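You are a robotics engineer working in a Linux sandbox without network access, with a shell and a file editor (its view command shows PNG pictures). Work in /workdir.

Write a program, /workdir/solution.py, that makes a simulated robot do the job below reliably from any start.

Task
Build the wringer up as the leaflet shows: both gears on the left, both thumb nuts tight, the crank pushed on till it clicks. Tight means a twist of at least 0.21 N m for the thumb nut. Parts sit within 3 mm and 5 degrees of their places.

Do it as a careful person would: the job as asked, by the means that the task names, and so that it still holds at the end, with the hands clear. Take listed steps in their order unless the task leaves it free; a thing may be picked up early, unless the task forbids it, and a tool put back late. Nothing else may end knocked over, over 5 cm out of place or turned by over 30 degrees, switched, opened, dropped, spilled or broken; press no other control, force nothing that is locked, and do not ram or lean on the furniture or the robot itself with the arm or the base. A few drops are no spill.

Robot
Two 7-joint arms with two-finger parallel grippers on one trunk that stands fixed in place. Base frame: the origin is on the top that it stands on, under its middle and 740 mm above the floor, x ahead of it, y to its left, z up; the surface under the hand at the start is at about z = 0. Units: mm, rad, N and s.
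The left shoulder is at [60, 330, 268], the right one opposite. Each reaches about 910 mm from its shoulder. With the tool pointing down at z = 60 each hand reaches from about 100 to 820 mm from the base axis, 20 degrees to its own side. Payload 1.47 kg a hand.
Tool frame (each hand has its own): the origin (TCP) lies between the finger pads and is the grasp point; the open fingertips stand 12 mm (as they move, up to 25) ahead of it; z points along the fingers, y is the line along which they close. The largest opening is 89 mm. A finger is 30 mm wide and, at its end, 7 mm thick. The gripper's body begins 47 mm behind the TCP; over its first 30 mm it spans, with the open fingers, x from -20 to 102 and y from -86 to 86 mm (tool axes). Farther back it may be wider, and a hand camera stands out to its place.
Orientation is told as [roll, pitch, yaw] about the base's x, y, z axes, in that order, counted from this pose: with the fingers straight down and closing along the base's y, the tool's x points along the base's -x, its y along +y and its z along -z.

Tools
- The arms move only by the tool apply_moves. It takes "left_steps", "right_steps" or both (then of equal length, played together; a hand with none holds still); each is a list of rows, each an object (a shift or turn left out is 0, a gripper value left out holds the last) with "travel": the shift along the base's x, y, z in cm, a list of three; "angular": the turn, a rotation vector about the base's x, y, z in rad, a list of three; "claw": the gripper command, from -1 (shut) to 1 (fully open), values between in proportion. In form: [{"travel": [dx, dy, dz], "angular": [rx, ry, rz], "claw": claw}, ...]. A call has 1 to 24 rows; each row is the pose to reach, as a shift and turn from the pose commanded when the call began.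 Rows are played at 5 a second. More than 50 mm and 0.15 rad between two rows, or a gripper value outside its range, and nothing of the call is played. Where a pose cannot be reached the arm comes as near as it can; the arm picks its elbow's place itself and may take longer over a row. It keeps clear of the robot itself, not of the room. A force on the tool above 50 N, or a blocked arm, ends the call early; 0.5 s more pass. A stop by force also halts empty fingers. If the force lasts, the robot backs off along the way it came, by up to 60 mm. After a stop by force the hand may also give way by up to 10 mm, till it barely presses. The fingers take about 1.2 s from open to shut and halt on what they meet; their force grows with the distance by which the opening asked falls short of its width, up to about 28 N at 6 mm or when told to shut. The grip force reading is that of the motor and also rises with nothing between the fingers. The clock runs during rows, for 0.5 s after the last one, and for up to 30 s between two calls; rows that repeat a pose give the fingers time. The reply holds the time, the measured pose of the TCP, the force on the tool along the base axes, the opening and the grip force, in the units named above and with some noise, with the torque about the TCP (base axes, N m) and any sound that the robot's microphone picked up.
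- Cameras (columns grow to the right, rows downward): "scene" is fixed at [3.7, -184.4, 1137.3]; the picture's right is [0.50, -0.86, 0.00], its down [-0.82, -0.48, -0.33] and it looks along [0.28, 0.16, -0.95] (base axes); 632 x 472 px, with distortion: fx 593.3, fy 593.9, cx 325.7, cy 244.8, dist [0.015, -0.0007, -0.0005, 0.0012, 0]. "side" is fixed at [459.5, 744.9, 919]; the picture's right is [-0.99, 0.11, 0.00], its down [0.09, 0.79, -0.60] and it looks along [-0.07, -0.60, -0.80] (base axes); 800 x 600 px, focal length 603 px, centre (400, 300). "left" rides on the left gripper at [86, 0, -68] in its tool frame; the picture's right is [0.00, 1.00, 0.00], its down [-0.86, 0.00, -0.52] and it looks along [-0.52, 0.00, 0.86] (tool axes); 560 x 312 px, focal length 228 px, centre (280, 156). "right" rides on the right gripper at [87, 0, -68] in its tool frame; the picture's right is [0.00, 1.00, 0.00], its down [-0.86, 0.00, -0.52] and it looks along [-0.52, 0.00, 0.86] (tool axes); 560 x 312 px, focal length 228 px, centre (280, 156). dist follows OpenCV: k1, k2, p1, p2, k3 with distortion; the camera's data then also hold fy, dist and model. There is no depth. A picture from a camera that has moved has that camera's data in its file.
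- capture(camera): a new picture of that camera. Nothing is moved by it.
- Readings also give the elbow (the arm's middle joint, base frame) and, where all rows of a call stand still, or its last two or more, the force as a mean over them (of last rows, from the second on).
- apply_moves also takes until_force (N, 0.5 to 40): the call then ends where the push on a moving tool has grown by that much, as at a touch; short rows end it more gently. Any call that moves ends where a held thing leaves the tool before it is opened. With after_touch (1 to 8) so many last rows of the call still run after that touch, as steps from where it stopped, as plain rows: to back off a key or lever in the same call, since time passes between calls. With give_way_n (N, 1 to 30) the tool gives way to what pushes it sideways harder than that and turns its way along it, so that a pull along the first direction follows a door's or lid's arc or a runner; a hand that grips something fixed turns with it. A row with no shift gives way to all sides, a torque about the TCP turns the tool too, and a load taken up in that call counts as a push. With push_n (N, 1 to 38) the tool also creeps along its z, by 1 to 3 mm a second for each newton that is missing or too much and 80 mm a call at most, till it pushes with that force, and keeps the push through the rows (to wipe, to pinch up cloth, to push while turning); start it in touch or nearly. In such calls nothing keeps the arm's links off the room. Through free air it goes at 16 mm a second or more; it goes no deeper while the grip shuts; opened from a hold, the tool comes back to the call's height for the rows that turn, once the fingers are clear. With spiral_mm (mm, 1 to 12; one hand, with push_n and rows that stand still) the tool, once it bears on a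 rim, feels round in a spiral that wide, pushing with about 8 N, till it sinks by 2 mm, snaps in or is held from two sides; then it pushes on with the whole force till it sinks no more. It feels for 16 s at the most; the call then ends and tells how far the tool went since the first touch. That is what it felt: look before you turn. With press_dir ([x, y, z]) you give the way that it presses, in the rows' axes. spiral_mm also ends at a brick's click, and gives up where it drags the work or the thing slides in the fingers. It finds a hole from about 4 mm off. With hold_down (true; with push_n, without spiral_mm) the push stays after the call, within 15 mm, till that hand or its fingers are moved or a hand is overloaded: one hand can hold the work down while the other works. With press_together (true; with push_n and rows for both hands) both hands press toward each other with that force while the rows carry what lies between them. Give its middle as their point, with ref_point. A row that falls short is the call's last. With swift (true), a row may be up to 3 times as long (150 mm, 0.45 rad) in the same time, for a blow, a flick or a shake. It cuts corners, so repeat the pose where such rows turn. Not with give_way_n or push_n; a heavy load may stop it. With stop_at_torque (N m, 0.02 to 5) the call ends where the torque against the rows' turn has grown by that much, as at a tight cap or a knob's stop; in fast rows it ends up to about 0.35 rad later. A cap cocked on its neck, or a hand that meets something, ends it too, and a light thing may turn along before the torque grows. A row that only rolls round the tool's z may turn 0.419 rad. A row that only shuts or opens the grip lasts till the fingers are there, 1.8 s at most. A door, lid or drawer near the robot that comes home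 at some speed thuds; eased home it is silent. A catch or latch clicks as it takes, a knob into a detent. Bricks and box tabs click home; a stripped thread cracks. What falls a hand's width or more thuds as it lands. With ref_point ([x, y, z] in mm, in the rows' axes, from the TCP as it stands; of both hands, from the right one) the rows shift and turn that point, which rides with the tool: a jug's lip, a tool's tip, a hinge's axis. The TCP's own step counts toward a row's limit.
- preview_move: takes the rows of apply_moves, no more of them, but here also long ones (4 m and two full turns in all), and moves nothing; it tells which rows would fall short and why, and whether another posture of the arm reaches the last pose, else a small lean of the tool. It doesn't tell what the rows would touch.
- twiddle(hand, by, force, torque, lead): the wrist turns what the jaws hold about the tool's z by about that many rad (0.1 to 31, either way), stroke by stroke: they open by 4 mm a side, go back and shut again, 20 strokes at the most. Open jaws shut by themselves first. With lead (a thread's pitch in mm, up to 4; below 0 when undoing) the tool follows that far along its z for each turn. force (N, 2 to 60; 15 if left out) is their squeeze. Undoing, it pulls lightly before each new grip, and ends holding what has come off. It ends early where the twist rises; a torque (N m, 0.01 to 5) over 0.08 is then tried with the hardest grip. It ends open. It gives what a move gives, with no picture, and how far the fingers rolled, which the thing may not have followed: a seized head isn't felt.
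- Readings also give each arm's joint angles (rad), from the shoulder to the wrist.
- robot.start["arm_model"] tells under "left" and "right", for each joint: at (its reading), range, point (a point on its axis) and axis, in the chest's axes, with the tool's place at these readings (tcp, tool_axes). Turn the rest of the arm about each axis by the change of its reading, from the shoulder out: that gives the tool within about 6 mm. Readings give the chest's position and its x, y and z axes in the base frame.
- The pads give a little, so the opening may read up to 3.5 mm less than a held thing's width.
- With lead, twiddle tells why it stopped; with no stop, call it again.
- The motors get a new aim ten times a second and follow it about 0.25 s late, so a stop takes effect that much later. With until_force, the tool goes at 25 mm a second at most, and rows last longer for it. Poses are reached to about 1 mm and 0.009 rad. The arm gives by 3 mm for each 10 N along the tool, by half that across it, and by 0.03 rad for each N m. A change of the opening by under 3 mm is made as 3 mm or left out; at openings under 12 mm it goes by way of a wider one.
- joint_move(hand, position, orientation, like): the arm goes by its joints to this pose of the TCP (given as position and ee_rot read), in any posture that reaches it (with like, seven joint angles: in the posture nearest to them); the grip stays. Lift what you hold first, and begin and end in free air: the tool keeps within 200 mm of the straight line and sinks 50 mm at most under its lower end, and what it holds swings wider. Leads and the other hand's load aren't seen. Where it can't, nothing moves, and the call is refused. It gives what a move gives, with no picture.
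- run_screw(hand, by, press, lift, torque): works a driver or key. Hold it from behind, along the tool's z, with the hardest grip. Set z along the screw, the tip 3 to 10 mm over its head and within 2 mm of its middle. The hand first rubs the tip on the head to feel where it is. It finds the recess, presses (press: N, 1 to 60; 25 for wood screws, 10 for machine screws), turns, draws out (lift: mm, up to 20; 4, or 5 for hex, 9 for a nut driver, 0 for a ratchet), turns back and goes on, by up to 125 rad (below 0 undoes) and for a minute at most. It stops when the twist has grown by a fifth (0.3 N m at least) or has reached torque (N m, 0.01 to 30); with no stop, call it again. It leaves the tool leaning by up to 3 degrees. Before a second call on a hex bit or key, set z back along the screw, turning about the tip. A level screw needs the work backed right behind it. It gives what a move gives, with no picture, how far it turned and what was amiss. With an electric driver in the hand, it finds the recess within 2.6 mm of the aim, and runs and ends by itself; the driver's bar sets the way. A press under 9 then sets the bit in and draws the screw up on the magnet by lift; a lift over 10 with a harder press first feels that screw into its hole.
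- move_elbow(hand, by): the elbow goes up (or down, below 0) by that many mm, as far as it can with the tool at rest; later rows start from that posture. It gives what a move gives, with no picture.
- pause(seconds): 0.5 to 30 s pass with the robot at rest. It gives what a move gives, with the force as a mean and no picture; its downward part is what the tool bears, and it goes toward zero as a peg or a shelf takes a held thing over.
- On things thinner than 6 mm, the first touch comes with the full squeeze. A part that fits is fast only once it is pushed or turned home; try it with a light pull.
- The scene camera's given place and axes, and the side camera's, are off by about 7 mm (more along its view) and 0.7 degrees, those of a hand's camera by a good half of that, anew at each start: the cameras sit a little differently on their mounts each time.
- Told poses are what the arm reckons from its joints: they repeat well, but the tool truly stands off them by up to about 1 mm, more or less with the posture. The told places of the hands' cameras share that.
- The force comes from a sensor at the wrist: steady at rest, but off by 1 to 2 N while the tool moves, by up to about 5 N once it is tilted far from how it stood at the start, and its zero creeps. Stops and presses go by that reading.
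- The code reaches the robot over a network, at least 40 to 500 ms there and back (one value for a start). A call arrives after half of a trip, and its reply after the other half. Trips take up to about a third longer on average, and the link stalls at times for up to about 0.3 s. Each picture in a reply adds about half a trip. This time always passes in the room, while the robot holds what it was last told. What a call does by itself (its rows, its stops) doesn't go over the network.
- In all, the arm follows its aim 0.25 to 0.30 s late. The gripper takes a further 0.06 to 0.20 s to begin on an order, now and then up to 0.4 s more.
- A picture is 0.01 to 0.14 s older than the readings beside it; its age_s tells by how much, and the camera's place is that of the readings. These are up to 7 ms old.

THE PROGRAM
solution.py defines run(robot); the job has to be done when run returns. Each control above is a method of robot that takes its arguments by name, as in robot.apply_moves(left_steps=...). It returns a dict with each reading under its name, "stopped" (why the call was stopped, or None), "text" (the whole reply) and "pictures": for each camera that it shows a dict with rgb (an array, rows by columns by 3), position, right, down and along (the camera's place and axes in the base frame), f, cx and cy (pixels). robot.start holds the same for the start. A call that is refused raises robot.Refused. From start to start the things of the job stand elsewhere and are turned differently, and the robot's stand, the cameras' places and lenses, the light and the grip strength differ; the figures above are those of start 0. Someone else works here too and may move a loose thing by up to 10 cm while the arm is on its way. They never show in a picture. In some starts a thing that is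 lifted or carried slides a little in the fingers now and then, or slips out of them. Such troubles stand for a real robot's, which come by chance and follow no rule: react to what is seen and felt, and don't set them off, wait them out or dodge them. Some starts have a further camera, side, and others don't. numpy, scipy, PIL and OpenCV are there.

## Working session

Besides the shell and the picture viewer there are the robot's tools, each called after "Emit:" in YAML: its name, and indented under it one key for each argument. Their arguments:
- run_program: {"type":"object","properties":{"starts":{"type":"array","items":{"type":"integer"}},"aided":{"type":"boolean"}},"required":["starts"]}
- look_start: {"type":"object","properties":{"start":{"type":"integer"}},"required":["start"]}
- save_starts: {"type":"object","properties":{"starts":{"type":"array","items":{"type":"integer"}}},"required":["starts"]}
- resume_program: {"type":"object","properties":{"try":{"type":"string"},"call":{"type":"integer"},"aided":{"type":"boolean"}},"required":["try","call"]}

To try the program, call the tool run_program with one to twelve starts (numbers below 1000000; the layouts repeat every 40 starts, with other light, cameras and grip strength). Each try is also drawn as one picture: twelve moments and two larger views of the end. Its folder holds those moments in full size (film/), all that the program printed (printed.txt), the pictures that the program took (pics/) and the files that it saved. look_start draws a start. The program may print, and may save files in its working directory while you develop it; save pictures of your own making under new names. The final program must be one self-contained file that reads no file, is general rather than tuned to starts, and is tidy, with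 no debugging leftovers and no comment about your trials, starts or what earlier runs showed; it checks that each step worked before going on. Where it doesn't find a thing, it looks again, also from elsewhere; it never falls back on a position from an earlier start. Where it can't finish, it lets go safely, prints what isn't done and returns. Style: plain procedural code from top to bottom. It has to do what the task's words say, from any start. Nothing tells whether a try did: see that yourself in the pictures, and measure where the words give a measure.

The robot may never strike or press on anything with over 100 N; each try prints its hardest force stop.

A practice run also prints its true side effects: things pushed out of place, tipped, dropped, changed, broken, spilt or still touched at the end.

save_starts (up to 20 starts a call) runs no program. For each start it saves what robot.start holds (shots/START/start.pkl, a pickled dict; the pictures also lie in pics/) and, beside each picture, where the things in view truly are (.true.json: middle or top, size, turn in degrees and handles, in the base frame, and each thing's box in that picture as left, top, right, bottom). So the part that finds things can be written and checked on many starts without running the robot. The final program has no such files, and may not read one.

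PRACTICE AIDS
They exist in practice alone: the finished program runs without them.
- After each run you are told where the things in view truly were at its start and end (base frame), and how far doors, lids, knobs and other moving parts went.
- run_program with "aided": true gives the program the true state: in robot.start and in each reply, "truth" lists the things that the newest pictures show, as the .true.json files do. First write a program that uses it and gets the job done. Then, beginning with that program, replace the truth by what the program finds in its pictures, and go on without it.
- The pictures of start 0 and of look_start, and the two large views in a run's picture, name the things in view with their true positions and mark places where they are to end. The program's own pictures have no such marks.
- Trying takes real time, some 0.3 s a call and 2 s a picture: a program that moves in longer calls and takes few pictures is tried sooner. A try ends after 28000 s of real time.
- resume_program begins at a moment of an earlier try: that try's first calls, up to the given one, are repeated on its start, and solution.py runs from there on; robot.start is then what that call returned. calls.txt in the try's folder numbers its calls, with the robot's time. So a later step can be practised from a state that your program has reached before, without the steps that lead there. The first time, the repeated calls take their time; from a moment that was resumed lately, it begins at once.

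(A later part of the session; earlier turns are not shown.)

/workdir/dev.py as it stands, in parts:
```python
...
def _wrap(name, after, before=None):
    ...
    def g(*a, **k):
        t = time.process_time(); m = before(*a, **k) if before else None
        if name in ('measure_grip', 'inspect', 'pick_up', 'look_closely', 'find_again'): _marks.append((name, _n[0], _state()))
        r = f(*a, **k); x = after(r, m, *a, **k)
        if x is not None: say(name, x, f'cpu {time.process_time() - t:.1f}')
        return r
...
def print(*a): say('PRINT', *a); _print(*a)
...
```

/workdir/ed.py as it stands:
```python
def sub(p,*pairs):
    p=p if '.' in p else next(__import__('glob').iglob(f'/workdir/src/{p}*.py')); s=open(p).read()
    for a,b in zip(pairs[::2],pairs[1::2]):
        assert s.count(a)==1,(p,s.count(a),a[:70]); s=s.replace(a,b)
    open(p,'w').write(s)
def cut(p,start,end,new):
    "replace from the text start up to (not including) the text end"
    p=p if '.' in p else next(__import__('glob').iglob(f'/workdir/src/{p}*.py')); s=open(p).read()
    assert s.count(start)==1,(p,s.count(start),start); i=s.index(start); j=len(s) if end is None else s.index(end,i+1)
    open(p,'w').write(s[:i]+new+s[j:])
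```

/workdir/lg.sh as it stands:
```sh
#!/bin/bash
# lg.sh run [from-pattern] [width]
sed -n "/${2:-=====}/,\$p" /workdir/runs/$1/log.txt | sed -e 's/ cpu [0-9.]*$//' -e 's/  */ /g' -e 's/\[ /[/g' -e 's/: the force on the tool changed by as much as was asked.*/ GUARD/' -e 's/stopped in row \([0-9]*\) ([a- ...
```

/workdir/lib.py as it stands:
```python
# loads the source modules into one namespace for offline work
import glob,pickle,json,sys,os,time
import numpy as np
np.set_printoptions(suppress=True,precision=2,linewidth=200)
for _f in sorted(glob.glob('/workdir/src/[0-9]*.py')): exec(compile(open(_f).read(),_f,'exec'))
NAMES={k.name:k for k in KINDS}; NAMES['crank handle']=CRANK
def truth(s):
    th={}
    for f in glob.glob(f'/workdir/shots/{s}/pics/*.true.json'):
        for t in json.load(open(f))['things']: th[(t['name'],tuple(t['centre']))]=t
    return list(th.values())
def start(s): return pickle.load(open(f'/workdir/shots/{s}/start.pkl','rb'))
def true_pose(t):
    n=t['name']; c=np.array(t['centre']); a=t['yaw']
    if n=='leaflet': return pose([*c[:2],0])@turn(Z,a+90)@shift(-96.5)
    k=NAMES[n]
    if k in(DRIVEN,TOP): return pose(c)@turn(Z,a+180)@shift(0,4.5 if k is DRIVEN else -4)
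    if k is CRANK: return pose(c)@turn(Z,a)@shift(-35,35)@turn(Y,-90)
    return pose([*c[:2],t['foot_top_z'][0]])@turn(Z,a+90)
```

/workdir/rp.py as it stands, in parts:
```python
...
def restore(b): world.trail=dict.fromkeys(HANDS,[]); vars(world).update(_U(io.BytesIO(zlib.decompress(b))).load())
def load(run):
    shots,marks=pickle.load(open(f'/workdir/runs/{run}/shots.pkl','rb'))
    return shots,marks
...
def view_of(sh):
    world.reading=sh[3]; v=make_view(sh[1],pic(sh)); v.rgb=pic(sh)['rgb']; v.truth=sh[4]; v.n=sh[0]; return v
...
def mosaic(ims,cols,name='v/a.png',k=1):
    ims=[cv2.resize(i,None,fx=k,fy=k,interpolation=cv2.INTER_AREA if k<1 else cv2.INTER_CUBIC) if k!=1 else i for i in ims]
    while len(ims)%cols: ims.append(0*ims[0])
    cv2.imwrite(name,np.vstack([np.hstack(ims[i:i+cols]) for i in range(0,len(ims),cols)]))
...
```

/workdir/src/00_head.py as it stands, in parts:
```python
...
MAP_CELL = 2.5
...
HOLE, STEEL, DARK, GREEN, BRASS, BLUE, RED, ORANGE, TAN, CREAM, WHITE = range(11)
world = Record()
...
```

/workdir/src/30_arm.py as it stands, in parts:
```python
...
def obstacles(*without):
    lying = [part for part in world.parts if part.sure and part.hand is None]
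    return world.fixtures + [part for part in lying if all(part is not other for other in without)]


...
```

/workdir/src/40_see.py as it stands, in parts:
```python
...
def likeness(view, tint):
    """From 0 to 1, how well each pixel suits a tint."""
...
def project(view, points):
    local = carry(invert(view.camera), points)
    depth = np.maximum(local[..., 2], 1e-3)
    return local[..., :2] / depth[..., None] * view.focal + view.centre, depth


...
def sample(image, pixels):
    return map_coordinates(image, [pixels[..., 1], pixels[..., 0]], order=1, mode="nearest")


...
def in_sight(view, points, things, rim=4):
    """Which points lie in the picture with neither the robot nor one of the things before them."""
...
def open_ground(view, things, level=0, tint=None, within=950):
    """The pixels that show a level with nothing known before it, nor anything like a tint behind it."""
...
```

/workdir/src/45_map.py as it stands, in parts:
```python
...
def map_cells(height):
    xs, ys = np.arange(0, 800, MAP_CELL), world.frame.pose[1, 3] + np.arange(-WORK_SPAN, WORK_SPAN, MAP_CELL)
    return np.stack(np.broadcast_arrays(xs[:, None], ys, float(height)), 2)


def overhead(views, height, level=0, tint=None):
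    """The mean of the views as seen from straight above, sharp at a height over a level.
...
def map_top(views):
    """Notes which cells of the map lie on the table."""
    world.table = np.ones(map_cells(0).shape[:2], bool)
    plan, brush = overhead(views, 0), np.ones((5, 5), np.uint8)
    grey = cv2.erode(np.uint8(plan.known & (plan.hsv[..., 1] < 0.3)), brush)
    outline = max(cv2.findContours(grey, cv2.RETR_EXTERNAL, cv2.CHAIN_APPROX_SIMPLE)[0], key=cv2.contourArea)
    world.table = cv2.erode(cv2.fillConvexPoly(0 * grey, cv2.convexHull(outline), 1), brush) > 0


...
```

```bash
cd /workdir; ./lg.sh 021_start72 "identify" 200 | head -40;  ./lg.sh 021_start72 "===== left spring" 200 | head -60
```

```text
[67 152] identify 1 views at [482.5 74.5 0. ]: feed board 0.99 [481. 74.9 16.2] up [0. -0. 1.]
[70 156] identify 1 views at [407.5 74.5 0. ]: feed board 0.98 [407. 75.1 16.3] up [0. -0. 1.]
[74 164] identify 1 views at [530. -583. 0.]: top bar 0.91 [529.7 -584.9 17.3] up [-0. 0. 1.]
[78 172] identify 1 views at [247.5 67. 0. ]: driven roller 0.93 [247.7 60.2 30.4] up [-0. 0. 1.]
[81 178] identify 1 views at [322.5 69.5 0. ]: top roller 0.87 [321.6 68.5 30.5] up [-0. 0. 1.]
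[84 184] identify 1 views at [395. -565.5 0. ]: drip pan 0.88 [394.2 -563.3 10.1] up [-0. 0. 1.]
[88 194] identify 1 views at [590. 94.5 0. ]: crank 0.81 [575.5 73.8 12.3] up [1. -0. -0.]
[93 205] identify 2 views at [590. 94.5 0. ]: crank 0.84 [576.3 74.2 12.3] up [1. -0. -0.]
[96 212] identify 1 views at [270. -523. 0.]: thumb nut 0.84 [268.4 -523.7 6.6] up [0. -0. 1.]
[99 220] identify 2 views at [270. -523. 0.]: thumb nut 0.85 [268.8 -523.4 6.6] up [0. -0. 1.]
[102 225] identify 1 views at [307.5 -710.5 0. ]: thumb nut 0.81 [308.7 -708.4 6.6] up [-0. 0. 1.]
[105 230] identify 2 views at [307.5 -710.5 0. ]: thumb nut 0.91 [308.1 -708.2 6.6] up [-0. -0. 1.]
[109 237] identify 1 views at [202.5 -480.5 0. ]: bearing fork 0.71 [203.2 -487.5 25. ] up [0. 0. 1.]
[112 242] identify 2 views at [202.5 -480.5 0. ]: bearing fork 0.86 [203.7 -487.5 25.1] up [-0. 0. 1.]
[115 248] identify 1 views at [337.5 -420.5 0. ]: pressure block 0.92 [335.7 -421.9 11.1] up [-0. 0. 1.]
[119 257] identify 1 views at [200. -243. 0.]: bearing fork 0.57 [209.9 -239.1 25.1] up [0. 0. 1.]
[124 271] identify 2 views at [200. -243. 0.]: bearing fork 0.70 [210.6 -239. 25.1] up [0. -0. 1.]
[128 283] identify 3 views at [200. -243. 0.]: bearing fork 0.73 [210.7 -239. 25.1] up [0. -0. 1.]
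[133 298] identify 1 views at [97.5 -648. 0. ]: pressure block 0.95 [91.6 -653.1 11. ] up [0. -0. 1.]
[137 311] identify 1 views at [252.5 -395.5 0. ]: pressure spring 0.71 [250.6 -394.2 9. ] up [-0. -0. 1.]
[141 319] identify 2 views at [252.5 -395.5 0. ]: pressure spring 0.87 [250.8 -394.8 9. ] up [-0. -0. 1.]
[141 319] ===== drip pan
[148 332] examine 0.93 [0.2 0.1 0. ]
[153 341] pick_up drip pan right sup 0.93 moved [-0.3 -1.5 -0. ] width 2.8 cost 0.2 lean 0
[157 356] post_watcher ['left', 'right'] cam [-145. 407. 421.]
[160 357] mg 2 sup 0.91 change [0.7 1. -0.4 -0.2 -1.5 -0.1] at [0.5 0.5 214.5 -0.1 -1.6 -0.3] 
[165 369] mg 2 sup 0.91 change [-0. 0.3 0.4 0.3 -0. -0.2] at [-0.1 0.2 22.9 0.3 -0.3 -0.1] 
[167 371] am right [381.1, -239.2, 42.0] [-0.6, -0.2, 1.2] 2.8 | row 3 GUARD
[167 373] insert at [0.8 0.1 11.7 -0.1 -0.1 0.2] F [-0.6, -0.2, 1.2]
[173 380] inspect [1. -0.7 0.2 -0. -0.4 0.2] sup 0.92 
[173 380] ===== left bearing fork
[181 395] examine 0.91 [-0.8 -0.2 0. ]
[186 404] pick_up bearing fork left sup 0.91 moved [0.7 0.4 -0.1] width 23.2 cost 0.3 lean 0
[191 425] post_watcher ['right', 'left'] cam [129. -116. 210.]
[194 426] mg 2 sup 0.93 change [1.3 -0.5 -0.6 -0.4 -0.5 -0.4] at [-1.3 111.1 210.2 0.8 -0.9 179.7] 
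[199 432] mg 2 sup 0.98 change [0.6 -0.2 0.2 0. -0. 0.2] at [-0.4 109.9 166. 0.3 -0.6 -179.7] 
[201 434] am left [341.3, -140.7, 227.8] [-1.1, 0.2, -0.7] 23.2 | row 3 GUARD
[205 438] mg 2 sup 0.94 change [-0.1 -0.5 -4.9 -0.7 0.1 0.1] at [0. 110. 161.9 -0.4 -1. 179.9] 
[209 442] mg 2 sup 0.96 change [-0.4 0.2 0.2 0.1 0.1 0.1] at [0.2 110.2 166.9 -0.1 -0.2 179.9] 
[211 448] insert at [0.6 110.2 76.3 0. -0.2 180. ] F [-0.7, 2.6, 4.4]
[395 775] ===== left spring
[511 1061] PRINT left spring: the pressure spring was not found
[511 1061] ===== left spring
[626 1362] PRINT left spring: the pressure spring was not found
[626 1362] PRINT Giving up: the left spring could not be fitted. Not done: left spring, right spring, top bar, left thumb nut, right thumb nut, near feed board, far feed board, crank.
[627 1388] END real 2155
```

```bash
cd /workdir; ls runs/021_start72; ./lg.sh 021_start73 "===== right thumb" 260 | grep -v "route none" | sed -n 10,50p; cat > t_x.py <<'EOF'
from rp import *
shots,marks=load('021_start72')
m=[m for m in marks if m[0]=='find_again'][0]; restore(m[2])
P=np.array([[586,-566,9.]])
ims=[]
for s in shots:
    if s[0]>m[1] and s[0]<511 or s[0]<66:
        v=view_of(s); px,d=project(v,P)
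        if in_sight(v,P,[])[0]:
            x,y=px[0].astype(int); im=np.pad(v.rgb[...,::-1],((40,40),(40,40),(0,0)))[y:y+80,x:x+80]
            im=cv2.resize(im,(240,240),interpolation=cv2.INTER_CUBIC).copy(); cv2.putText(im,f'{s[0]} {d[0]:.0f}',(2,14),0,.5,(0,255,255)); ims.append(im)
            cell=((P[0]-map_cells(0)[0,0])/MAP_CELL).astype(int)
            print(s[0],d, sample(likeness(v,BLUE),px), world.table[cell[0],cell[1]], sample(open_ground(v,obstacles()).astype(float),px))
mosaic(ims[:18],6)
EOF
python t_x.py
```

```text
calls.txt
ck_00_141.bin
ck_01_173.bin
ck_02_217.bin
ck_03_250.bin
ck_04_288.bin
ck_05_321.bin
ck_06_357.bin
ck_07_395.bin
ck_07_511.bin
film
film.png
log.txt
pics
printed.txt
shots.pkl
solution.py
[610 1300] pick_up thumb nut left sup 0.88 moved [-0.7 -1.7 -0. ] width 27.9 cost 0.3 lean 6
[613 1338] post_watcher ['right', 'left'] cam [216. -23. 269.]
[616 1339] mg 2 sup 0.81 change [2.4 0.3 -2.5 0. 3.2 0. ] at [18.1 -108.9 211. -3.4 2.1 119.9] 
[621 1345] mg 2 sup 0.83 change [0.7 0.4 -0.9 0. -1.3 -0. ] at [19.3 -109.1 187.2 1.5 -0.9 120. ] 
[623 1348] insert at [20.6 -109.5 181.1 0.1 -0. 120. ] F [-0.2, 0.4, -0.6]
[624 1348] twiddle left [360.6, -161.7, 209.4] [-0.1, 0.3, 0.0] 42.0 | fingers rolled: 18.5 / strokes: 7
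[625 1412] twiddle left [360.6, -162.2, 211.4] [0.1, 0.3, 0.1] 0.0 | fingers rolled: 9.861 / strokes: 6 / stopped: the grip shut on nothing
[625 1481] tighten False
[631 1486] inspect [0.7 -0. 2.7 -0.8 -2.2 -0. ] sup 0.81 
[631 1486] PRINT The right thumb nut did not take its torque.
[631 1486] ===== near feed board
[639 1498] examine 0.99 [0.3 0.6 -0.1]
[644 1506] pick_up feed board left sup 0.99 moved [-0.4 -0.4 0. ] width 42.0 cost 0.2 lean 0
[649 1520] post_watcher ['right', 'left'] cam [-152. -336. 322.]
[652 1522] mg 2 sup 0.94 change [-0.4 1.4 0.8 0.4 0.1 0.2] at [-84. 1.5 156.3 0.4 -24.4 0.2] 
[657 1527] mg 2 sup 0.90 change [-0.3 0. -0.6 -0. 1.3 -0. ] at [-61.3 -0.3 106.6 0.1 -23.3 -0. ] 
[659 1530] insert at [-57.4 -0.2 97.8 0.1 -24.3 0. ] F [-0.7, 0.5, -0.7]
[665 1536] inspect [0.6 0.2 0.1 0.2 -0.3 0. ] sup 0.97 
[665 1536] ===== far feed board
[673 1548] examine 0.99 [0.1 -0.3 0.1]
[678 1557] pick_up feed board left sup 0.99 moved [-0. 0.5 -0.4] width 42.0 cost 0.5 lean 11
[681 1573] post_watcher ['right', 'left'] cam [8. -659. 155.]
[684 1574] mg 2 sup 0.92 change [-0.8 -0.3 -0.5 -0.2 0.4 -0. ] at [82.8 0.5 155.7 -0.2 24.8 -0.3] 
[689 1581] mg 2 sup 0.97 change [0.2 0.1 0.1 0.1 0.1 -0.1] at [60.6 -0.3 106.5 0.2 24.7 0.2] 
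[691 1584] insert at [57.8 -0.2 97.6 0.1 24.1 -0.1] F [2.5, 0.2, 0.2]
[697 1590] inspect [0. -0.3 -0.4 -0. -0.5 0.1] sup 0.95 
[697 1590] ===== crank
[697 1590] plan_relay True
[705 1604] examine 0.92 [0.3 0.1 -0. ]
[710 1613] pick_up crank left sup 0.92 moved [-0.9 -0.1 0. ] width 23.9 cost 0.7 lean 20
[715 1621] am left [490.3, 97.0, 31.5] [-0.1, 0.6, 0.2] 23.9 | row 7 GUARD
[722 1633] identify 1 views at [455.7 114.8 0. ]: crank 0.65 [454.9 116.2 12.1] up [1. -0. -0.]
[727 1644] identify 2 views at [455.7 114.8 0. ]: crank 0.68 [455. 116.9 12.2] up [1. -0. 0.]
[732 1659] identify 3 views at [455.7 114.8 0. ]: crank 0.72 [455.2 116.9 12.1] up [1. -0. 0.]
[732 1659] put_down crank at [489.7 96.9 30.8]
[732 1659] plan_relay True
[739 1680] examine 0.84 [-0.1 -0.2 -0. ]
[744 1688] pick_up crank left sup 0.84 moved [-0.5 1.1 -0. ] width 23.6 cost 1.7 lean 20
[748 1698] am left [470.8, 149.5, 57.3] [-0.1, 0.6, -0.9] 23.6 | row 7 GUARD
[756 1716] identify 1 views at [489.6 114.7 0. ]: crank 0.54 [489.5 114.6 34.8] up [-0. -1. -0.]
[761 1728] identify 2 views at [489.6 114.7 0. ]: crank 0.63 [489.6 114.5 34.9] up [-0. -1. -0.]
18 [424.73] [1.] False [1.]
21 [483.05] [0.98] False [1.]
24 [483.43] [1.] False [1.]
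27 [531.99] [1.] False [1.]
35 [713.39] [0.96] False [1.]
38 [377.68] [1.] False [1.]
41 [371.82] [1.] False [1.]
45 [656.76] [1.] False [1.]
53 [508.24] [1.] False [1.]
56 [670.35] [1.] False [1.]
414 [573.69] [1.] False [1.]
417 [441.6] [0.97] False [1.]
420 [482.79] [1.] False [1.]
431 [564.27] [1.] False [1.]
434 [354.41] [1.] False [1.]
450 [569.35] [1.] False [1.]
453 [489.56] [1.] False [1.]
456 [447.4] [1.] False [1.]
466 [564.1] [1.] False [1.]
469 [353.34] [1.] False [1.]
489 [577.91] [1.] False [1.]
492 [488.42] [0.34] False [1.]
495 [482.03] [1.] False [1.]
505 [565.01] [1.] False [1.]
508 [354.69] [1.] False [1.]
```

```bash
cd /workdir; cat > t_x.py <<'EOF'
from rp import *
shots,marks=load('021_start72')
m=[m for m in marks if m[0]=='find_again'][0]; restore(m[2])
views=[view_of(s) for s in shots if s[0]<66]
tab=world.table.copy()
world.table=np.ones_like(tab)
plan=overhead(views,0)
rgb=np.clip(cv2.cvtColor(plan.hsv,cv2.COLOR_HSV2RGB)*170,0,255).astype(np.uint8)
im=rgb[...,::-1].copy()
cs=cv2.findContours(np.uint8(tab),cv2.RETR_EXTERNAL,cv2.CHAIN_APPROX_SIMPLE)[0]; cv2.drawContours(im,cs,-1,(255,0,255),1)
cv2.imwrite('v/a.png',cv2.resize(np.vstack([im,np.repeat(np.uint8(np.clip(plan.hsv[...,1:2]*500,0,255)),3,2)]),None,fx=2,fy=2))
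print(map_cells(0)[0,0],map_cells(0)[-1,-1])
EOF
python t_x.py
```

```text
[   0.   -820.52    0.  ] [797.5  316.98   0.  ]
```

View /workdir/v/a.png

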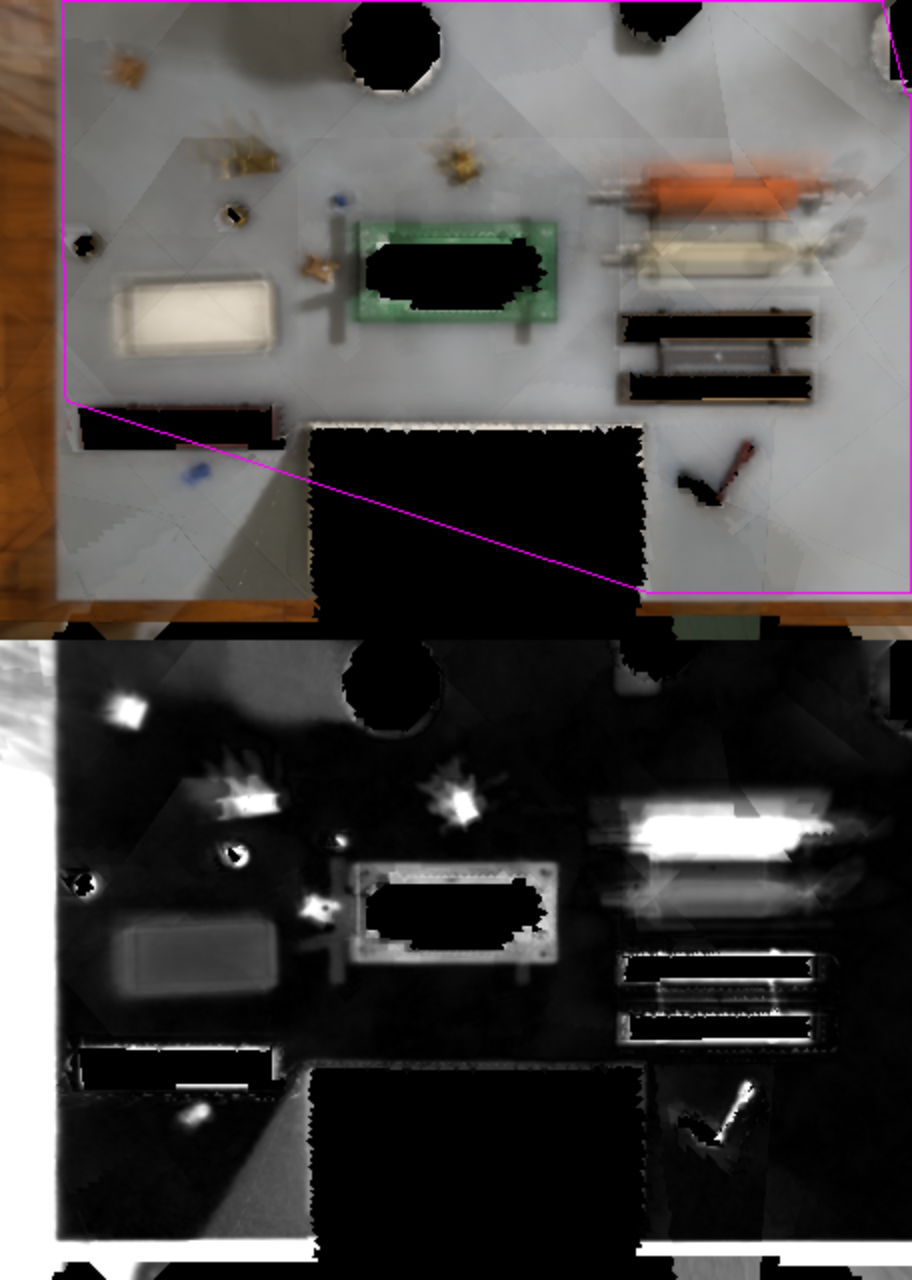

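```bash
cd /workdir; cat > /tmp/e.py <<'EOF'
from ed import *
sub('45','''    world.table = cv2.erode(cv2.fillConvexPoly(0 * grey, cv2.convexHull(outline), 1), brush) > 0''','''    top = np.int32(cv2.boxPoints(cv2.minAreaRect(outline)).round())
    world.table = cv2.erode(cv2.fillConvexPoly(0 * grey, top, 1), brush) > 0''')
EOF
PYTHONPATH=. python /tmp/e.py; cat > t_x.py <<'EOF'
from rp import *
import glob
ims=[]
for run in sorted(glob.glob('runs/02[01]_*')+glob.glob('runs/018_*')):
    try: shots,marks=load(run[5:])
    except Exception as e: print(run,e); continue
    ck=sorted(glob.glob(run+'/ck_00_*.bin'))
    if not ck: continue
    restore(open(ck[0],'rb').read()); world.parts=[]; world.racks=[]
    views=[view_of(s) for s in shots[:18]]
    map_top(views); tab=world.table.copy()
    world.table=np.ones_like(tab)
    plan=overhead(views,0)
    im=np.clip(cv2.cvtColor(plan.hsv,cv2.COLOR_HSV2RGB)*170,0,255).astype(np.uint8)[...,::-1].copy()
    cs=cv2.findContours(np.uint8(tab),cv2.RETR_EXTERNAL,cv2.CHAIN_APPROX_SIMPLE)[0]; cv2.drawContours(im,cs,-1,(255,0,255),2)
    cv2.putText(im,run[5:],(2,14),0,.6,(0,255,255)); ims.append(im)
    p=map_cells(0)[tab]; print(run,p.min(0),p.max(0),tab.mean())
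mosaic(ims,5,k=0.7)
EOF
python t_x.py
```

```text
runs/018_start41 [   0.   -441.78    0.  ] [740.   618.22   0.  ] 0.8650287828947368
runs/018_start42 [   0.   -440.31    0.  ] [742.5  617.19   0.  ] 0.8658991228070175
runs/018_start44 [   0.  -741.1    0. ] [742.5 318.9   0. ] 0.8679413377192983
runs/018_start47 [   0.  -489.9    0. ] [692.5 567.6   0. ] 0.8077850877192982
runs/018_start48 [   0.   -742.85    0.  ] [740.   317.15   0.  ] 0.8650287828947368
runs/018_start49 [   0.   -389.96    0.  ] [692.5  667.54   0.  ] 0.8077850877192982
runs/020_start101 [   0.   -539.71    0.  ] [742.5  517.79   0.  ] 0.8658991228070175
runs/020_start102 [   0.   -442.38    0.  ] [695.   617.62   0.  ] 0.8126027960526315
runs/020_start103 [   0.   -739.46    0.  ] [740.   318.04   0.  ] 0.8629934210526315
runs/020_start104 [   0.   -442.05    0.  ] [742.5  617.95   0.  ] 0.8679413377192983
runs/020_start106 [   0.   -439.63    0.  ] [740.   617.87   0.  ] 0.8629934210526315
runs/020_start108 [   0.   -743.05    0.  ] [740.   316.95   0.  ] 0.8650287828947368
runs/021_start51 [   0.   -439.46    0.  ] [740.   618.04   0.  ] 0.8629934210526315
runs/021_start54 [   0.   -438.72    0.  ] [740.   618.78   0.  ] 0.8629934210526315
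runs/021_start55 [   0.   -442.69    0.  ] [740.   617.31   0.  ] 0.8650287828947368
runs/021_start57 [   0.   -440.12    0.  ] [740.   617.38   0.  ] 0.8629934210526315
runs/021_start58 [   0.   -439.18    0.  ] [742.5  618.32   0.  ] 0.8658991228070175
runs/021_start59 [   0.   -490.74    0.  ] [740.   566.76   0.  ] 0.8629934210526315
runs/021_start65 [   0.   -743.11    0.  ] [740.   316.89   0.  ] 0.8650287828947368
runs/021_start69 [   0.   -440.13    0.  ] [740.   617.37   0.  ] 0.8629934210526315
runs/021_start71 [   0.   -439.83    0.  ] [737.5  617.67   0.  ] 0.8600877192982456
runs/021_start72 [   0.   -743.02    0.  ] [740.   316.98   0.  ] 0.8650287828947368
runs/021_start73 [   0.   -540.33    0.  ] [740.   517.17   0.  ] 0.8629934210526315
runs/021_start76 [   0.   -389.78    0.  ] [742.5  667.72   0.  ] 0.8658991228070175
```

View /workdir/v/a.png

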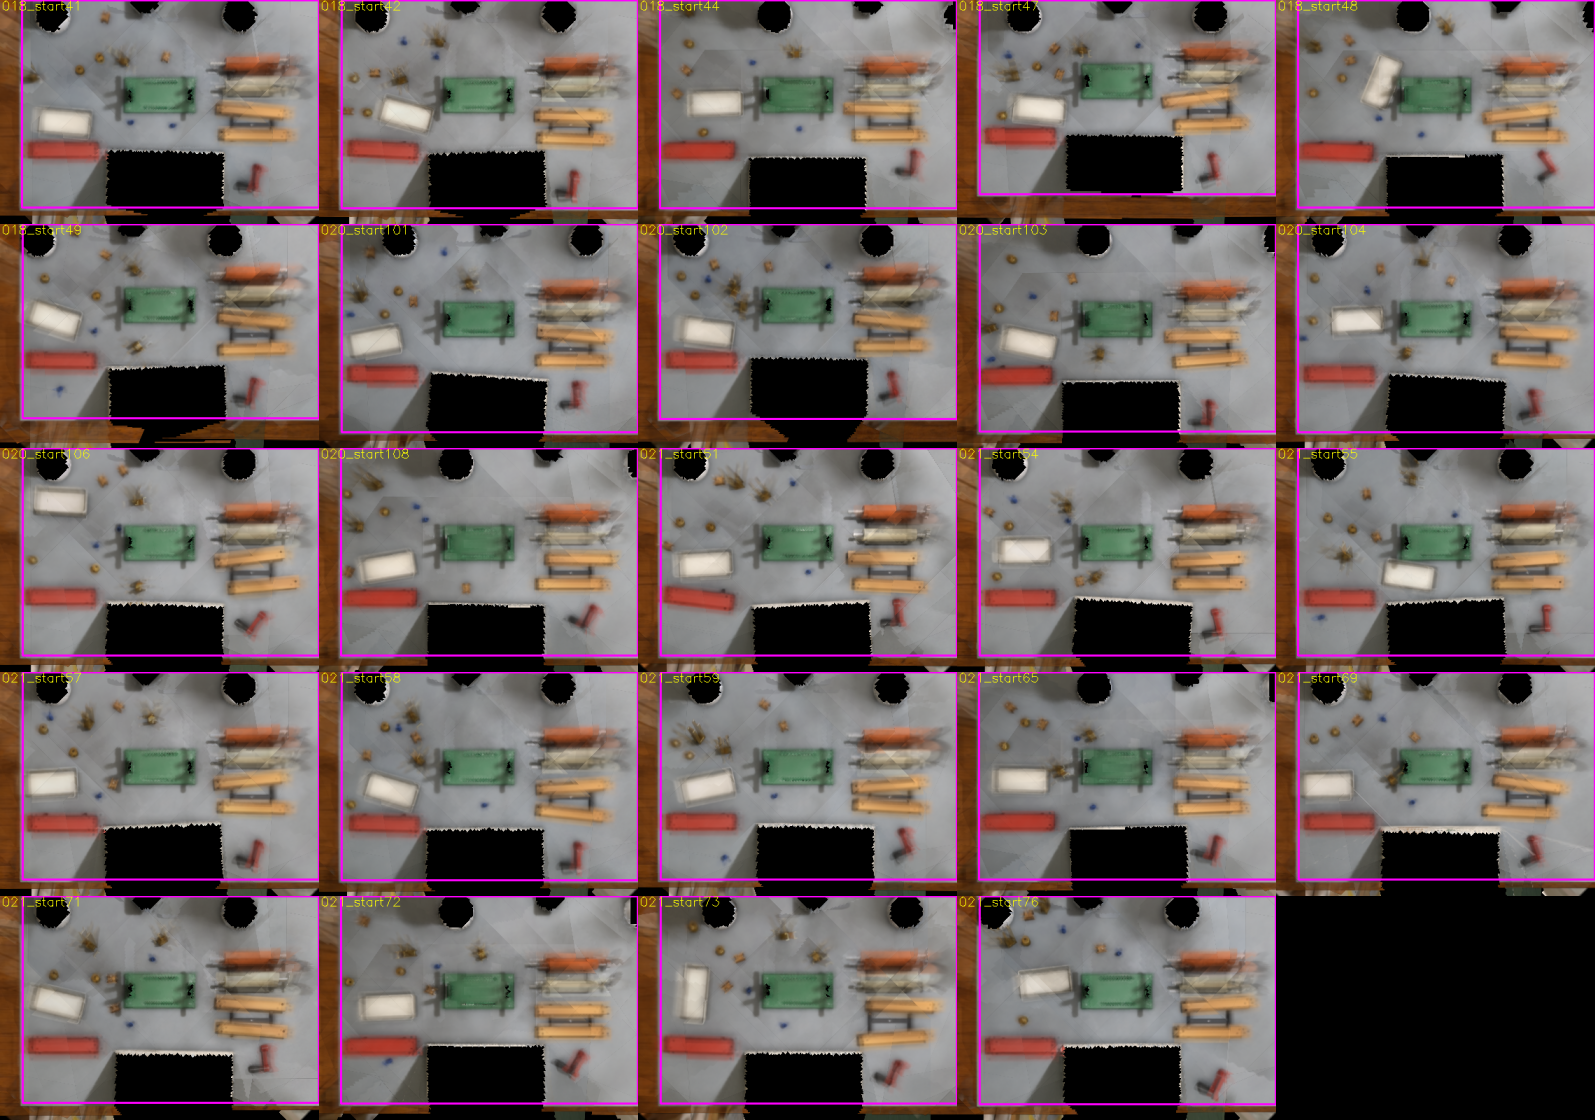

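```bash
cd /workdir; ./lg.sh 021_start65 "===== left thumb" 230 | grep -v "route none" | head -90; grep -c "route none" runs/021_start65/log.txt; sed -n '560,566p' runs/021_start73/calls.txt | cut -c1-300
```

```text
[595 1108] ===== left thumb nut
[603 1119] examine 0.94 [-0.4 -0.3 0. ]
[608 1127] pick_up thumb nut right sup 0.94 moved [0.5 0.2 -0. ] width 27.9 cost 0.1 lean 0
[613 1148] post_watcher ['left', 'right'] cam [-122. 506. 233.]
[616 1149] mg 2 sup 0.92 change [0.6 0.6 -0.3 0. 0.2 -0. ] at [20.5 109.2 214. 0.1 0.2 -150.3] 
[621 1153] mg 2 sup 0.89 change [-0.2 -0.1 -0. -0. 0.1 -0. ] at [19.7 110.3 187.6 0. -0.3 -149.7] 
[623 1156] insert at [19.8 109.8 180.4 0. -0.3 -149.7] F [1.2, 0.3, -1.7]
[624 1156] twiddle right [360.4, -139.9, 204.9] [-0.5, -0.1, -0.1] 41.9 | fingers rolled: 18.675 / strokes: 7
[625 1220] twiddle right [360.4, -139.7, 201.7] [-0.4, 0.0, 0.0] 41.2 | fingers rolled: 15.708 / strokes: 6
[626 1282] twiddle right [359.7, -140.2, 199.6] [-0.4, 0.0, -0.3] 40.9 | fingers rolled: 10.437 / strokes: 6
[627 1341] twiddle right [360.0, -140.2, 199.5] [-0.2, 0.0, -0.5] 42.5 | fingers rolled: 0.175 / strokes: 2 / stopped: the twist at the wrist rose to the torque asked for
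[627 1354] tighten True
[633 1359] inspect [0.8 -0. 0.6 -1.2 -0.5 -0. ] sup 0.75 
[633 1359] ===== right thumb nut
[644 1380] examine 0.94 [-0.1 0.1 0. ]
[649 1388] pick_up thumb nut right sup 0.94 moved [0.3 -0.5 0. ] width 27.9 cost 2.6 lean 0
[650 1388] joint_move right [259.8, -537.9, 151.6] [-0.5, -1.5, 2.5] 0.0 | stopped (right hand): the held thing left the tool; the commanded pose is now the measured one
[650 1389] PRINT right thumb nut: the thumb nut left the right hand
[650 1389] ===== right thumb nut
[659 1408] identify 1 views at [217.5 -555.6 0. ]: thumb nut 0.76 [220.4 -555.6 13.7] up [-1. 0. -0.]
[664 1420] identify 2 views at [217.5 -555.6 0. ]: thumb nut 0.94 [219.7 -556.3 14.1] up [-1. -0. -0.1]
[664 1420] find_again thumb nut
[664 1420] plan_relay True
[672 1438] examine 0.97 [-0.3 -0.3 -0. ]
[677 1446] pick_up thumb nut right sup 0.97 moved [-0.5 0.3 -0. ] width 27.9 cost 2.1 lean 27
[681 1456] REFUSED joint_move right it found no way there; nothing moved
[681 1456] from [-0.15, 0.75, -1.78, 3.13, -1.44, -1.51, -0.02] to [-1.25, 0.07, -0.9, 2.86, -2.21, -1.21, 0.18] other [1.25, -0.18, -1.83, 1.5, -0.02, 1.9, 0.72] [187.2 -504.4 180.4 156.2 -1.4 88.3]
[681 1456] preview every row is in reach
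[686 1463] am right [226.9, -505.5, 25.9] [0.4, -1.1, 0.5] 27.9 | row 6 GUARD
[694 1480] identify 1 views at [245.3 -505.9 0. ]: thumb nut 0.84 [246.4 -506.8 6.6] up [0. -0. 1.]
[697 1486] identify 2 views at [245.3 -505.9 0. ]: thumb nut 0.92 [246.5 -507.2 6.6] up [0. -0. 1.]
[697 1486] put_down thumb nut at [226.8 -505.2 25.4]
[704 1494] examine 0.96 [0.6 -0.1 -0. ]
[709 1502] pick_up thumb nut right sup 0.96 moved [-0.1 -0.2 0. ] width 27.6 cost 2.7 lean 0
[710 1502] joint_move right [360.7, -491.1, 277.3] [-0.3, -0.9, -0.6] 0.0 | heard: thud / stopped (right hand): the held thing left the tool; the commanded pose is now the measured one
[710 1503] PRINT right thumb nut: the thumb nut left the right hand
[710 1503] ===== right thumb nut
[717 1513] identify 1 views at [397.5 -515.6 0. ]: thumb nut 0.66 [394.1 -511.5 6.6] up [0. 0. 1.]
[720 1520] identify 2 views at [397.5 -515.6 0. ]: thumb nut 0.96 [393.8 -510.3 8.9] up [0.1 0.1 1. ]
[720 1520] find_again thumb nut
[727 1534] examine 0.79 [0.2 0.2 -0. ]
[732 1543] pick_up thumb nut right sup 0.79 moved [0.8 -2.3 -0. ] width 27.9 cost 0.4 lean 11
[736 1552] post_watcher ['left', 'right'] cam [117. 304. 231.]
[739 1553] mg 2 sup 0.63 change [0.5 1.4 -2.7 0.1 1.1 -0. ] at [19.6 -111.1 210.3 -1.5 -0.3 179.9] 
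[744 1558] mg 2 sup 0.68 change [2.8 -0.9 0.1 -0. 0.6 -0. ] at [17.2 -109.3 188.1 -1. 0.4 179.8] 
[748 1561] mg 2 sup 0.66 change [-0.1 0.1 0.1 -0. -0.7 0. ] at [20.1 -109.7 187.9 0.9 0.2 179.9] 
[750 1563] am right [364.0, -359.8, 214.7] [-0.8, 0.0, -0.3] 27.9 | row 2 GUARD
[750 1564] insert at [20.5 -110.1 183.5 0. 0.3 179.9] F [-0.8, 0.0, -0.3]
[751 1564] twiddle right [363.7, -358.9, 210.6] [-0.5, -0.1, -0.4] 0.0 | fingers rolled: 4.014 / strokes: 2 / stopped: the grip shut on nothing
[751 1586] tighten False
[781 1640] identify 1 views at [377.5 -390.6 0. ]: pressure block 0.00 [352.5 -360.1 18. ] up [-1. 0. 0.]
[784 1652] identify 1 views at [400. -368.1 77. ]: pressure block 0.45 [389.4 -354.5 95. ] up [-1. -0. 0.]
[788 1658] identify 2 views at [400. -368.1 77. ]: thumb nut 0.71 [391.1 -361. 83.7] up [-0. -0. 1.]
[792 1668] identify 3 views at [400. -368.1 77. ]: thumb nut 0.63 [398.5 -356.8 90.8] up [-1. -0. -0.]
[792 1668] find_again thumb nut
[792 1668] PRINT right thumb nut: the right thumb nut is not in its place
[792 1668] ===== right thumb nut
[792 1668] plan_relay False
[792 1668] PRINT right thumb nut: no way was found to bring the right thumb nut to its place
[792 1668] ===== right thumb nut
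[806 1722] identify 1 views at [450. -3.1 0. ]: bearing fork 0.31 [475.2 12.3 18. ] up [-1. 0. -0.]
[811 1733] identify 2 views at [450. -3.1 0. ]: thumb nut 0.30 [471. -8.8 13.7] up [-1. 0. 0.]
[814 1742] identify 3 views at [450. -3.1 0. ]: pressure block 0.33 [471.2 -25.4 9.8] up [0. -0.8 -0.6]
[817 1764] identify 1 views at [390. -355.6 129. ]: thumb nut 0.53 [397.3 -362.8 135.6] up [0. -0. 1.]
[822 1775] identify 2 views at [390. -355.6 129. ]: pressure block 0.34 [363.3 -333.2 140.5] up [-0. -1. -0.]
[825 1785] identify 3 views at [390. -355.6 129. ]: thumb nut 0.30 [379.7 -347.2 135.7] up [-0. -0. 1.]
[828 1794] identify 1 views at [400. -380.6 90. ]: thumb nut 0.88 [397.4 -360.2 96.5] up [0. 0. 1.]
[832 1801] identify 2 views at [400. -380.6 90. ]: thumb nut 0.88 [398.2 -360.7 96.2] up [0. -0. 1.]
[832 1801] find_again thumb nut
[839 1813] examine 0.97 [0.9 0.2 0. ]
[844 1819] am right [398.2, -360.6, 227.7] [-0.8, -0.5, -0.2] 0.0 | row 7: the held thing left the tool; the commanded pose is now the measured one
[844 1821] PRINT right thumb nut: the thumb nut left the right hand
[844 1821] ===== right thumb nut
[852 1833] identify 1 views at [402.5 -333.1 0. ]: pressure block 0.06 [375.7 -319.7 18. ] up [-1. -0. 0.]
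[866 1856] identify 1 views at [350. -418.1 0. ]: thumb nut 0.00 [332.9 -387.6 6.6] up [0. 0. 1.]
[869 1859] identify 1 views at [375. -410.6 0. ]: bearing fork 0.00 [344.1 -379.5 25. ] up [-0. 0. 1.]
[873 1873] identify 1 views at [402.5 -363.1 103. ]: thumb nut 0.79 [401.9 -360.4 109.5] up [0. -0. 1.]
[876 1879] identify 2 views at [402.5 -363.1 103. ]: thumb nut 0.63 [402.8 -362.2 109.2] up [0. -0. 1.]
[879 1889] identify 3 views at [402.5 -363.1 103. ]: thumb nut 0.57 [402.4 -362.3 109. ] up [0. -0. 1.]
[882 1901] identify 1 views at [375. -325.6 64. ]: bearing fork 0.02 [357.4 -323.8 82. ] up [-1. -0. -0.]
[885 1906] identify 1 views at [345. -283.1 12. ]: pressure block 0.18 [337.4 -284.2 23.3] up [-0.6 -0. -0.8]
[926 1980] identify 1 views at [342.5 -380.6 0. ]: pressure block 0.00 [329.5 -349.4 11.5] up [0. -1. 0.]
[929 1985] identify 1 views at [347.5 -348.1 0. ]: thumb nut 0.14 [351.2 -327.3 13.7] up [-1. -0. -0.]
[932 2009] identify 1 views at [402.5 -363.1 90. ]: thumb nut 0.82 [401.3 -361.6 96.7] up [0. -0. 1.]
[936 2016] identify 2 views at [402.5 -363.1 90. ]: thumb nut 0.77 [400.8 -362.3 96.8] up [0. -0. 1.]
[936 2016] find_again thumb nut
[943 2031] examine 0.75 [-1.2 -0.3 0.4]
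[948 2039] pick_up thumb nut right sup 0.75 moved [0.1 -0.2 0.1] width 28.5 cost 0.0 lean 0
[951 2046] post_watcher ['left', 'right'] cam [111. 154. 142.]
[954 2047] mg 2 sup 0.68 change [4.4 2.1 2.3 0.1 -0.7 0. ] at [16.3 -112. 216.1 1.1 0. 179.9] 
34
560 1049.6 s apply_moves
561 1113.9 s twiddle
562 1177.0 s twiddle
563 1214.3 s twiddle
564 1215.7 s apply_moves
565 1217.1 s apply_moves
566 1218.2 s apply_moves
```

```bash
cd /workdir; ./lg.sh 021_start71 "===== drip" 230 | grep -v "route none" | grep -n "PRINT\|left the\|heard" | head -30;  ./lg.sh 021_start71 "===== right spring" 230 | grep -v "route none" | head -50;  ./lg.sh 021_start55 "===== left spring" 230 | head -40
```

```text
3:[146 284] PRINT drip pan: the drip pan does not lie as it was seen
18:[209 391] joint_move right [256.3, 139.1, 272.6] [0.0, -0.5, 0.9] 0.0 | heard: thud / stopped (right hand): the held thing left the tool; the commanded pose is now the measured one
19:[209 394] PRINT left bearing fork: the bearing fork left the right hand
40:[296 564] am right [173.8, 143.1, 83.2] [-0.4, -0.1, -0.4] 0.0 | row 3: the held thing left the tool; the commanded pose is now the measured one
41:[296 566] PRINT right bearing fork: the bearing fork left the right hand
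47:[317 604] am right [172.8, 141.2, 82.8] [-0.3, -0.5, -0.2] 0.0 | row 3: the held thing left the tool; the commanded pose is now the measured one
48:[317 606] PRINT right bearing fork: the bearing fork left the right hand
119:[601 1081] joint_move right [325.8, -46.1, 240.2] [-0.6, 0.1, -0.5] 0.0 | heard: thud / stopped (right hand): the held thing left the tool; the commanded pose is now the measured one
120:[601 1083] PRINT right spring: the pressure spring left the right hand
129:[668 1238] PRINT right spring: no way was found to bring the right spring to its place
138:[737 1408] PRINT right spring: no way was found to bring the right spring to its place
145:[795 1549] PRINT right spring: no way was found to bring the right spring to its place
152:[816 1615] PRINT right spring: no way was found to bring the right spring to its place
161:[883 1778] PRINT right spring: no way was found to bring the right spring to its place
168:[907 1836] PRINT right spring: no way was found to bring the right spring to its place
181:[1029 2126] PRINT right spring: no way was found to bring the right spring to its place
191:[1140 2375] PRINT right spring: no way was found to bring the right spring to its place
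198:[1198 2510] PRINT right spring: no way was found to bring the right spring to its place
208:[1269 2682] PRINT right spring: no way was found to bring the right spring to its place
215:[1294 2750] PRINT right spring: no way was found to bring the right spring to its place
222:[1319 2807] PRINT right spring: no way was found to bring the right spring to its place
229:[1381 2942] PRINT right spring: no way was found to bring the right spring to its place
236:[1443 3077] PRINT right spring: no way was found to bring the right spring to its place
243:[1464 3127] PRINT right spring: no way was found to bring the right spring to its place
244:[1464 3127] PRINT Giving up: the right spring could not be fitted. Not done: right spring, top bar, left thumb nut, right thumb nut, near feed board, far feed board, crank.
[586 1059] ===== right spring
[594 1072] examine 0.90 [-0.3 0.2 0.1]
[599 1080] pick_up pressure spring right sup 0.90 moved [-0.4 -0.9 0.1] width 16.7 cost 0.1 lean 0
[601 1081] joint_move right [325.8, -46.1, 240.2] [-0.6, 0.1, -0.5] 0.0 | heard: thud / stopped (right hand): the held thing left the tool; the commanded pose is now the measured one
[601 1083] PRINT right spring: the pressure spring left the right hand
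[601 1083] ===== right spring
[618 1120] identify 1 views at [337.5 127.7 12. ]: pressure spring 0.70 [336.8 129. 19.9] up [-1. 0. 0.]
[621 1124] identify 2 views at [337.5 127.7 12. ]: pressure spring 0.47 [338.5 127.1 21.1] up [-0. -0. 1.]
[624 1134] identify 3 views at [337.5 127.7 12. ]: pressure spring 0.42 [338.3 126.5 21.1] up [-0. -0. 1.]
[665 1233] identify 1 views at [337.5 125.2 12. ]: pressure spring 0.73 [337.3 130. 19.9] up [-1. 0. 0.]
[668 1238] identify 2 views at [337.5 125.2 12. ]: pressure spring 0.80 [333.9 123. 26.4] up [0.3 0.4 0.9]
[668 1238] find_again pressure spring
[668 1238] plan_relay False
[668 1238] PRINT right spring: no way was found to bring the right spring to its place
[668 1238] ===== right spring
[687 1290] identify 1 views at [335. 122.7 12. ]: pressure spring 0.36 [330.1 136. 19.9] up [-1. 0. -0.]
[690 1294] identify 2 views at [335. 122.7 12. ]: pressure spring 0.39 [333.2 130.3 19.9] up [-1. -0. -0.]
[693 1303] identify 3 views at [335. 122.7 12. ]: pressure spring 0.52 [338.5 124.8 21.2] up [-0. 0. 1.]
[734 1403] identify 1 views at [337.5 125.2 12. ]: pressure spring 0.56 [336.7 129.7 19.9] up [-1. 0. -0.]
[737 1408] identify 2 views at [337.5 125.2 12. ]: pressure spring 0.78 [339.3 126.1 21.3] up [0. -0.3 0.9]
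[737 1408] find_again pressure spring
[737 1408] plan_relay False
[737 1408] PRINT right spring: no way was found to bring the right spring to its place
[737 1408] ===== right spring
[752 1451] identify 1 views at [337.5 120.2 12. ]: pressure spring 0.00 [322.8 141.3 21. ] up [0. -0. 1.]
[792 1545] identify 1 views at [337.5 125.2 12. ]: pressure spring 0.58 [336.9 129.3 19.9] up [-1. 0. 0.]
[795 1549] identify 2 views at [337.5 125.2 12. ]: pressure spring 0.83 [339.7 126.7 19.4] up [-0.2 0.1 -1. ]
[795 1549] find_again pressure spring
[795 1549] plan_relay False
[795 1549] PRINT right spring: no way was found to bring the right spring to its place
[795 1549] ===== right spring
[810 1602] identify 1 views at [340. 122.7 12. ]: pressure spring 0.72 [334.7 129.9 19.9] up [-1. -0. 0.]
[813 1607] identify 2 views at [340. 122.7 12. ]: pressure spring 0.73 [336.5 125.3 19.6] up [-0.4 0.2 -0.9]
[816 1615] identify 3 views at [340. 122.7 12. ]: pressure spring 0.76 [338.1 125.3 22.4] up [-0.3 0.4 -0.9]
[816 1615] find_again pressure spring
[816 1615] plan_relay False
[816 1615] PRINT right spring: no way was found to bring the right spring to its place
[816 1615] ===== right spring
[834 1664] identify 1 views at [337.5 120.2 12. ]: pressure spring 0.20 [332.1 131. 19.9] up [-1. 0. -0.]
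[837 1669] identify 2 views at [337.5 120.2 12. ]: pressure spring 0.30 [336.5 128. 21. ] up [-0. -0. 1.]
[840 1677] identify 3 views at [337.5 120.2 12. ]: pressure spring 0.49 [338.9 124.7 21.1] up [-0. -0. 1.]
[880 1773] identify 1 views at [337.5 125.2 12. ]: pressure spring 0.39 [336.5 128.6 21. ] up [0. -0. 1.]
[883 1778] identify 2 views at [337.5 125.2 12. ]: pressure spring 0.86 [335.1 123.3 30.4] up [0.4 0.5 0.8]
[883 1778] find_again pressure spring
[883 1778] plan_relay False
[883 1778] PRINT right spring: no way was found to bring the right spring to its place
[883 1778] ===== right spring
[901 1823] identify 1 views at [335. 125.2 12. ]: pressure spring 0.64 [335.5 130.3 19.9] up [-1. 0. 0.]
[904 1828] identify 2 views at [335. 125.2 12. ]: pressure spring 0.35 [337.3 127.6 21. ] up [0. 0. 1.]
[907 1836] identify 3 views at [335. 125.2 12. ]: pressure spring 0.81 [340.1 125.5 23.4] up [-0.4 -0.1 0.9]
[382 866] ===== left spring
[389 882] examine 0.96 [0.4 -0. 0.2]
[394 892] pick_up pressure spring right sup 0.96 moved [0.2 -0.2 0.1] width 15.6 cost 0.0 lean 0
[399 914] post_watcher ['left', 'right'] cam [-263. 730. 210.]
[402 916] mg 2 sup 0.56 change [0.3 -0.3 0.2 -0.1 0.1 -0. ] at [-1.6 110.1 212.2 -0.1 0.1 180. ] 
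[407 924] mg 2 sup 0.56 change [0.4 0.3 -0. 0. -0.1 0. ] at [-0.9 109.7 163.8 0. 0.1 180. ] 
[409 929] insert at [-0.3 110.3 141.8 -0.4 -0.4 180. ] F [0.9, -0.2, 1.4]
[415 936] inspect [-0.8 0.9 -0.2 1.3 -3. 0. ] sup 0.90 
[415 936] ===== right spring
[423 953] examine 0.00 [0. 0. 0.]
[423 953] PRINT right spring: the pressure spring does not lie as it was seen
[425 957] ===== right spring
[430 969] route none
[430 969] route none
[436 990] identify 1 views at [240. 117.3 0. ]: pressure spring 0.93 [240.7 118. 9. ] up [0. 0. 1.]
[440 999] identify 2 views at [240. 117.3 0. ]: pressure spring 0.97 [240.7 117.9 9.1] up [-0. 0. 1.]
[440 999] find_again pressure spring
[448 1016] examine 0.00 [0. 0. 0.]
[448 1016] PRINT right spring: the pressure spring does not lie as it was seen
[450 1019] ===== right spring
[458 1034] identify 1 views at [240. 117.3 0. ]: pressure spring 0.93 [240.7 117.9 9. ] up [0. 0. 1.]
[462 1043] identify 2 views at [240. 117.3 0. ]: pressure spring 0.97 [240.8 117.9 9.1] up [-0. 0. 1.]
[462 1043] find_again pressure spring
[470 1060] examine 0.00 [0. 0. 0.]
[470 1060] PRINT right spring: the pressure spring does not lie as it was seen
[472 1064] ===== right spring
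[480 1080] identify 1 views at [240. 117.3 0. ]: pressure spring 0.93 [240.8 118.1 9. ] up [0. 0. 1.]
[484 1089] identify 2 views at [240. 117.3 0. ]: pressure spring 0.97 [240.8 117.9 9.1] up [-0. 0. 1.]
[484 1089] find_again pressure spring
[492 1105] examine 0.00 [0. 0. 0.]
[492 1105] PRINT right spring: the pressure spring does not lie as it was seen
[494 1109] ===== right spring
[502 1124] identify 1 views at [240. 117.3 0. ]: pressure spring 0.92 [240.4 117.9 9. ] up [0. 0. 1.]
[506 1133] identify 2 views at [240. 117.3 0. ]: pressure spring 0.96 [240.5 117.7 9.1] up [-0. 0. 1.]
[506 1133] find_again pressure spring
[514 1150] examine 0.00 [0. 0. 0.]
[514 1150] PRINT right spring: the pressure spring does not lie as it was seen
[516 1154] ===== right spring
[524 1168] identify 1 views at [240. 117.3 0. ]: pressure spring 0.91 [240.6 118.1 9. ] up [0. 0. 1.]
[528 1177] identify 2 views at [240. 117.3 0. ]: pressure spring 0.96 [240.8 118. 9.1] up [0. 0. 1.]
```

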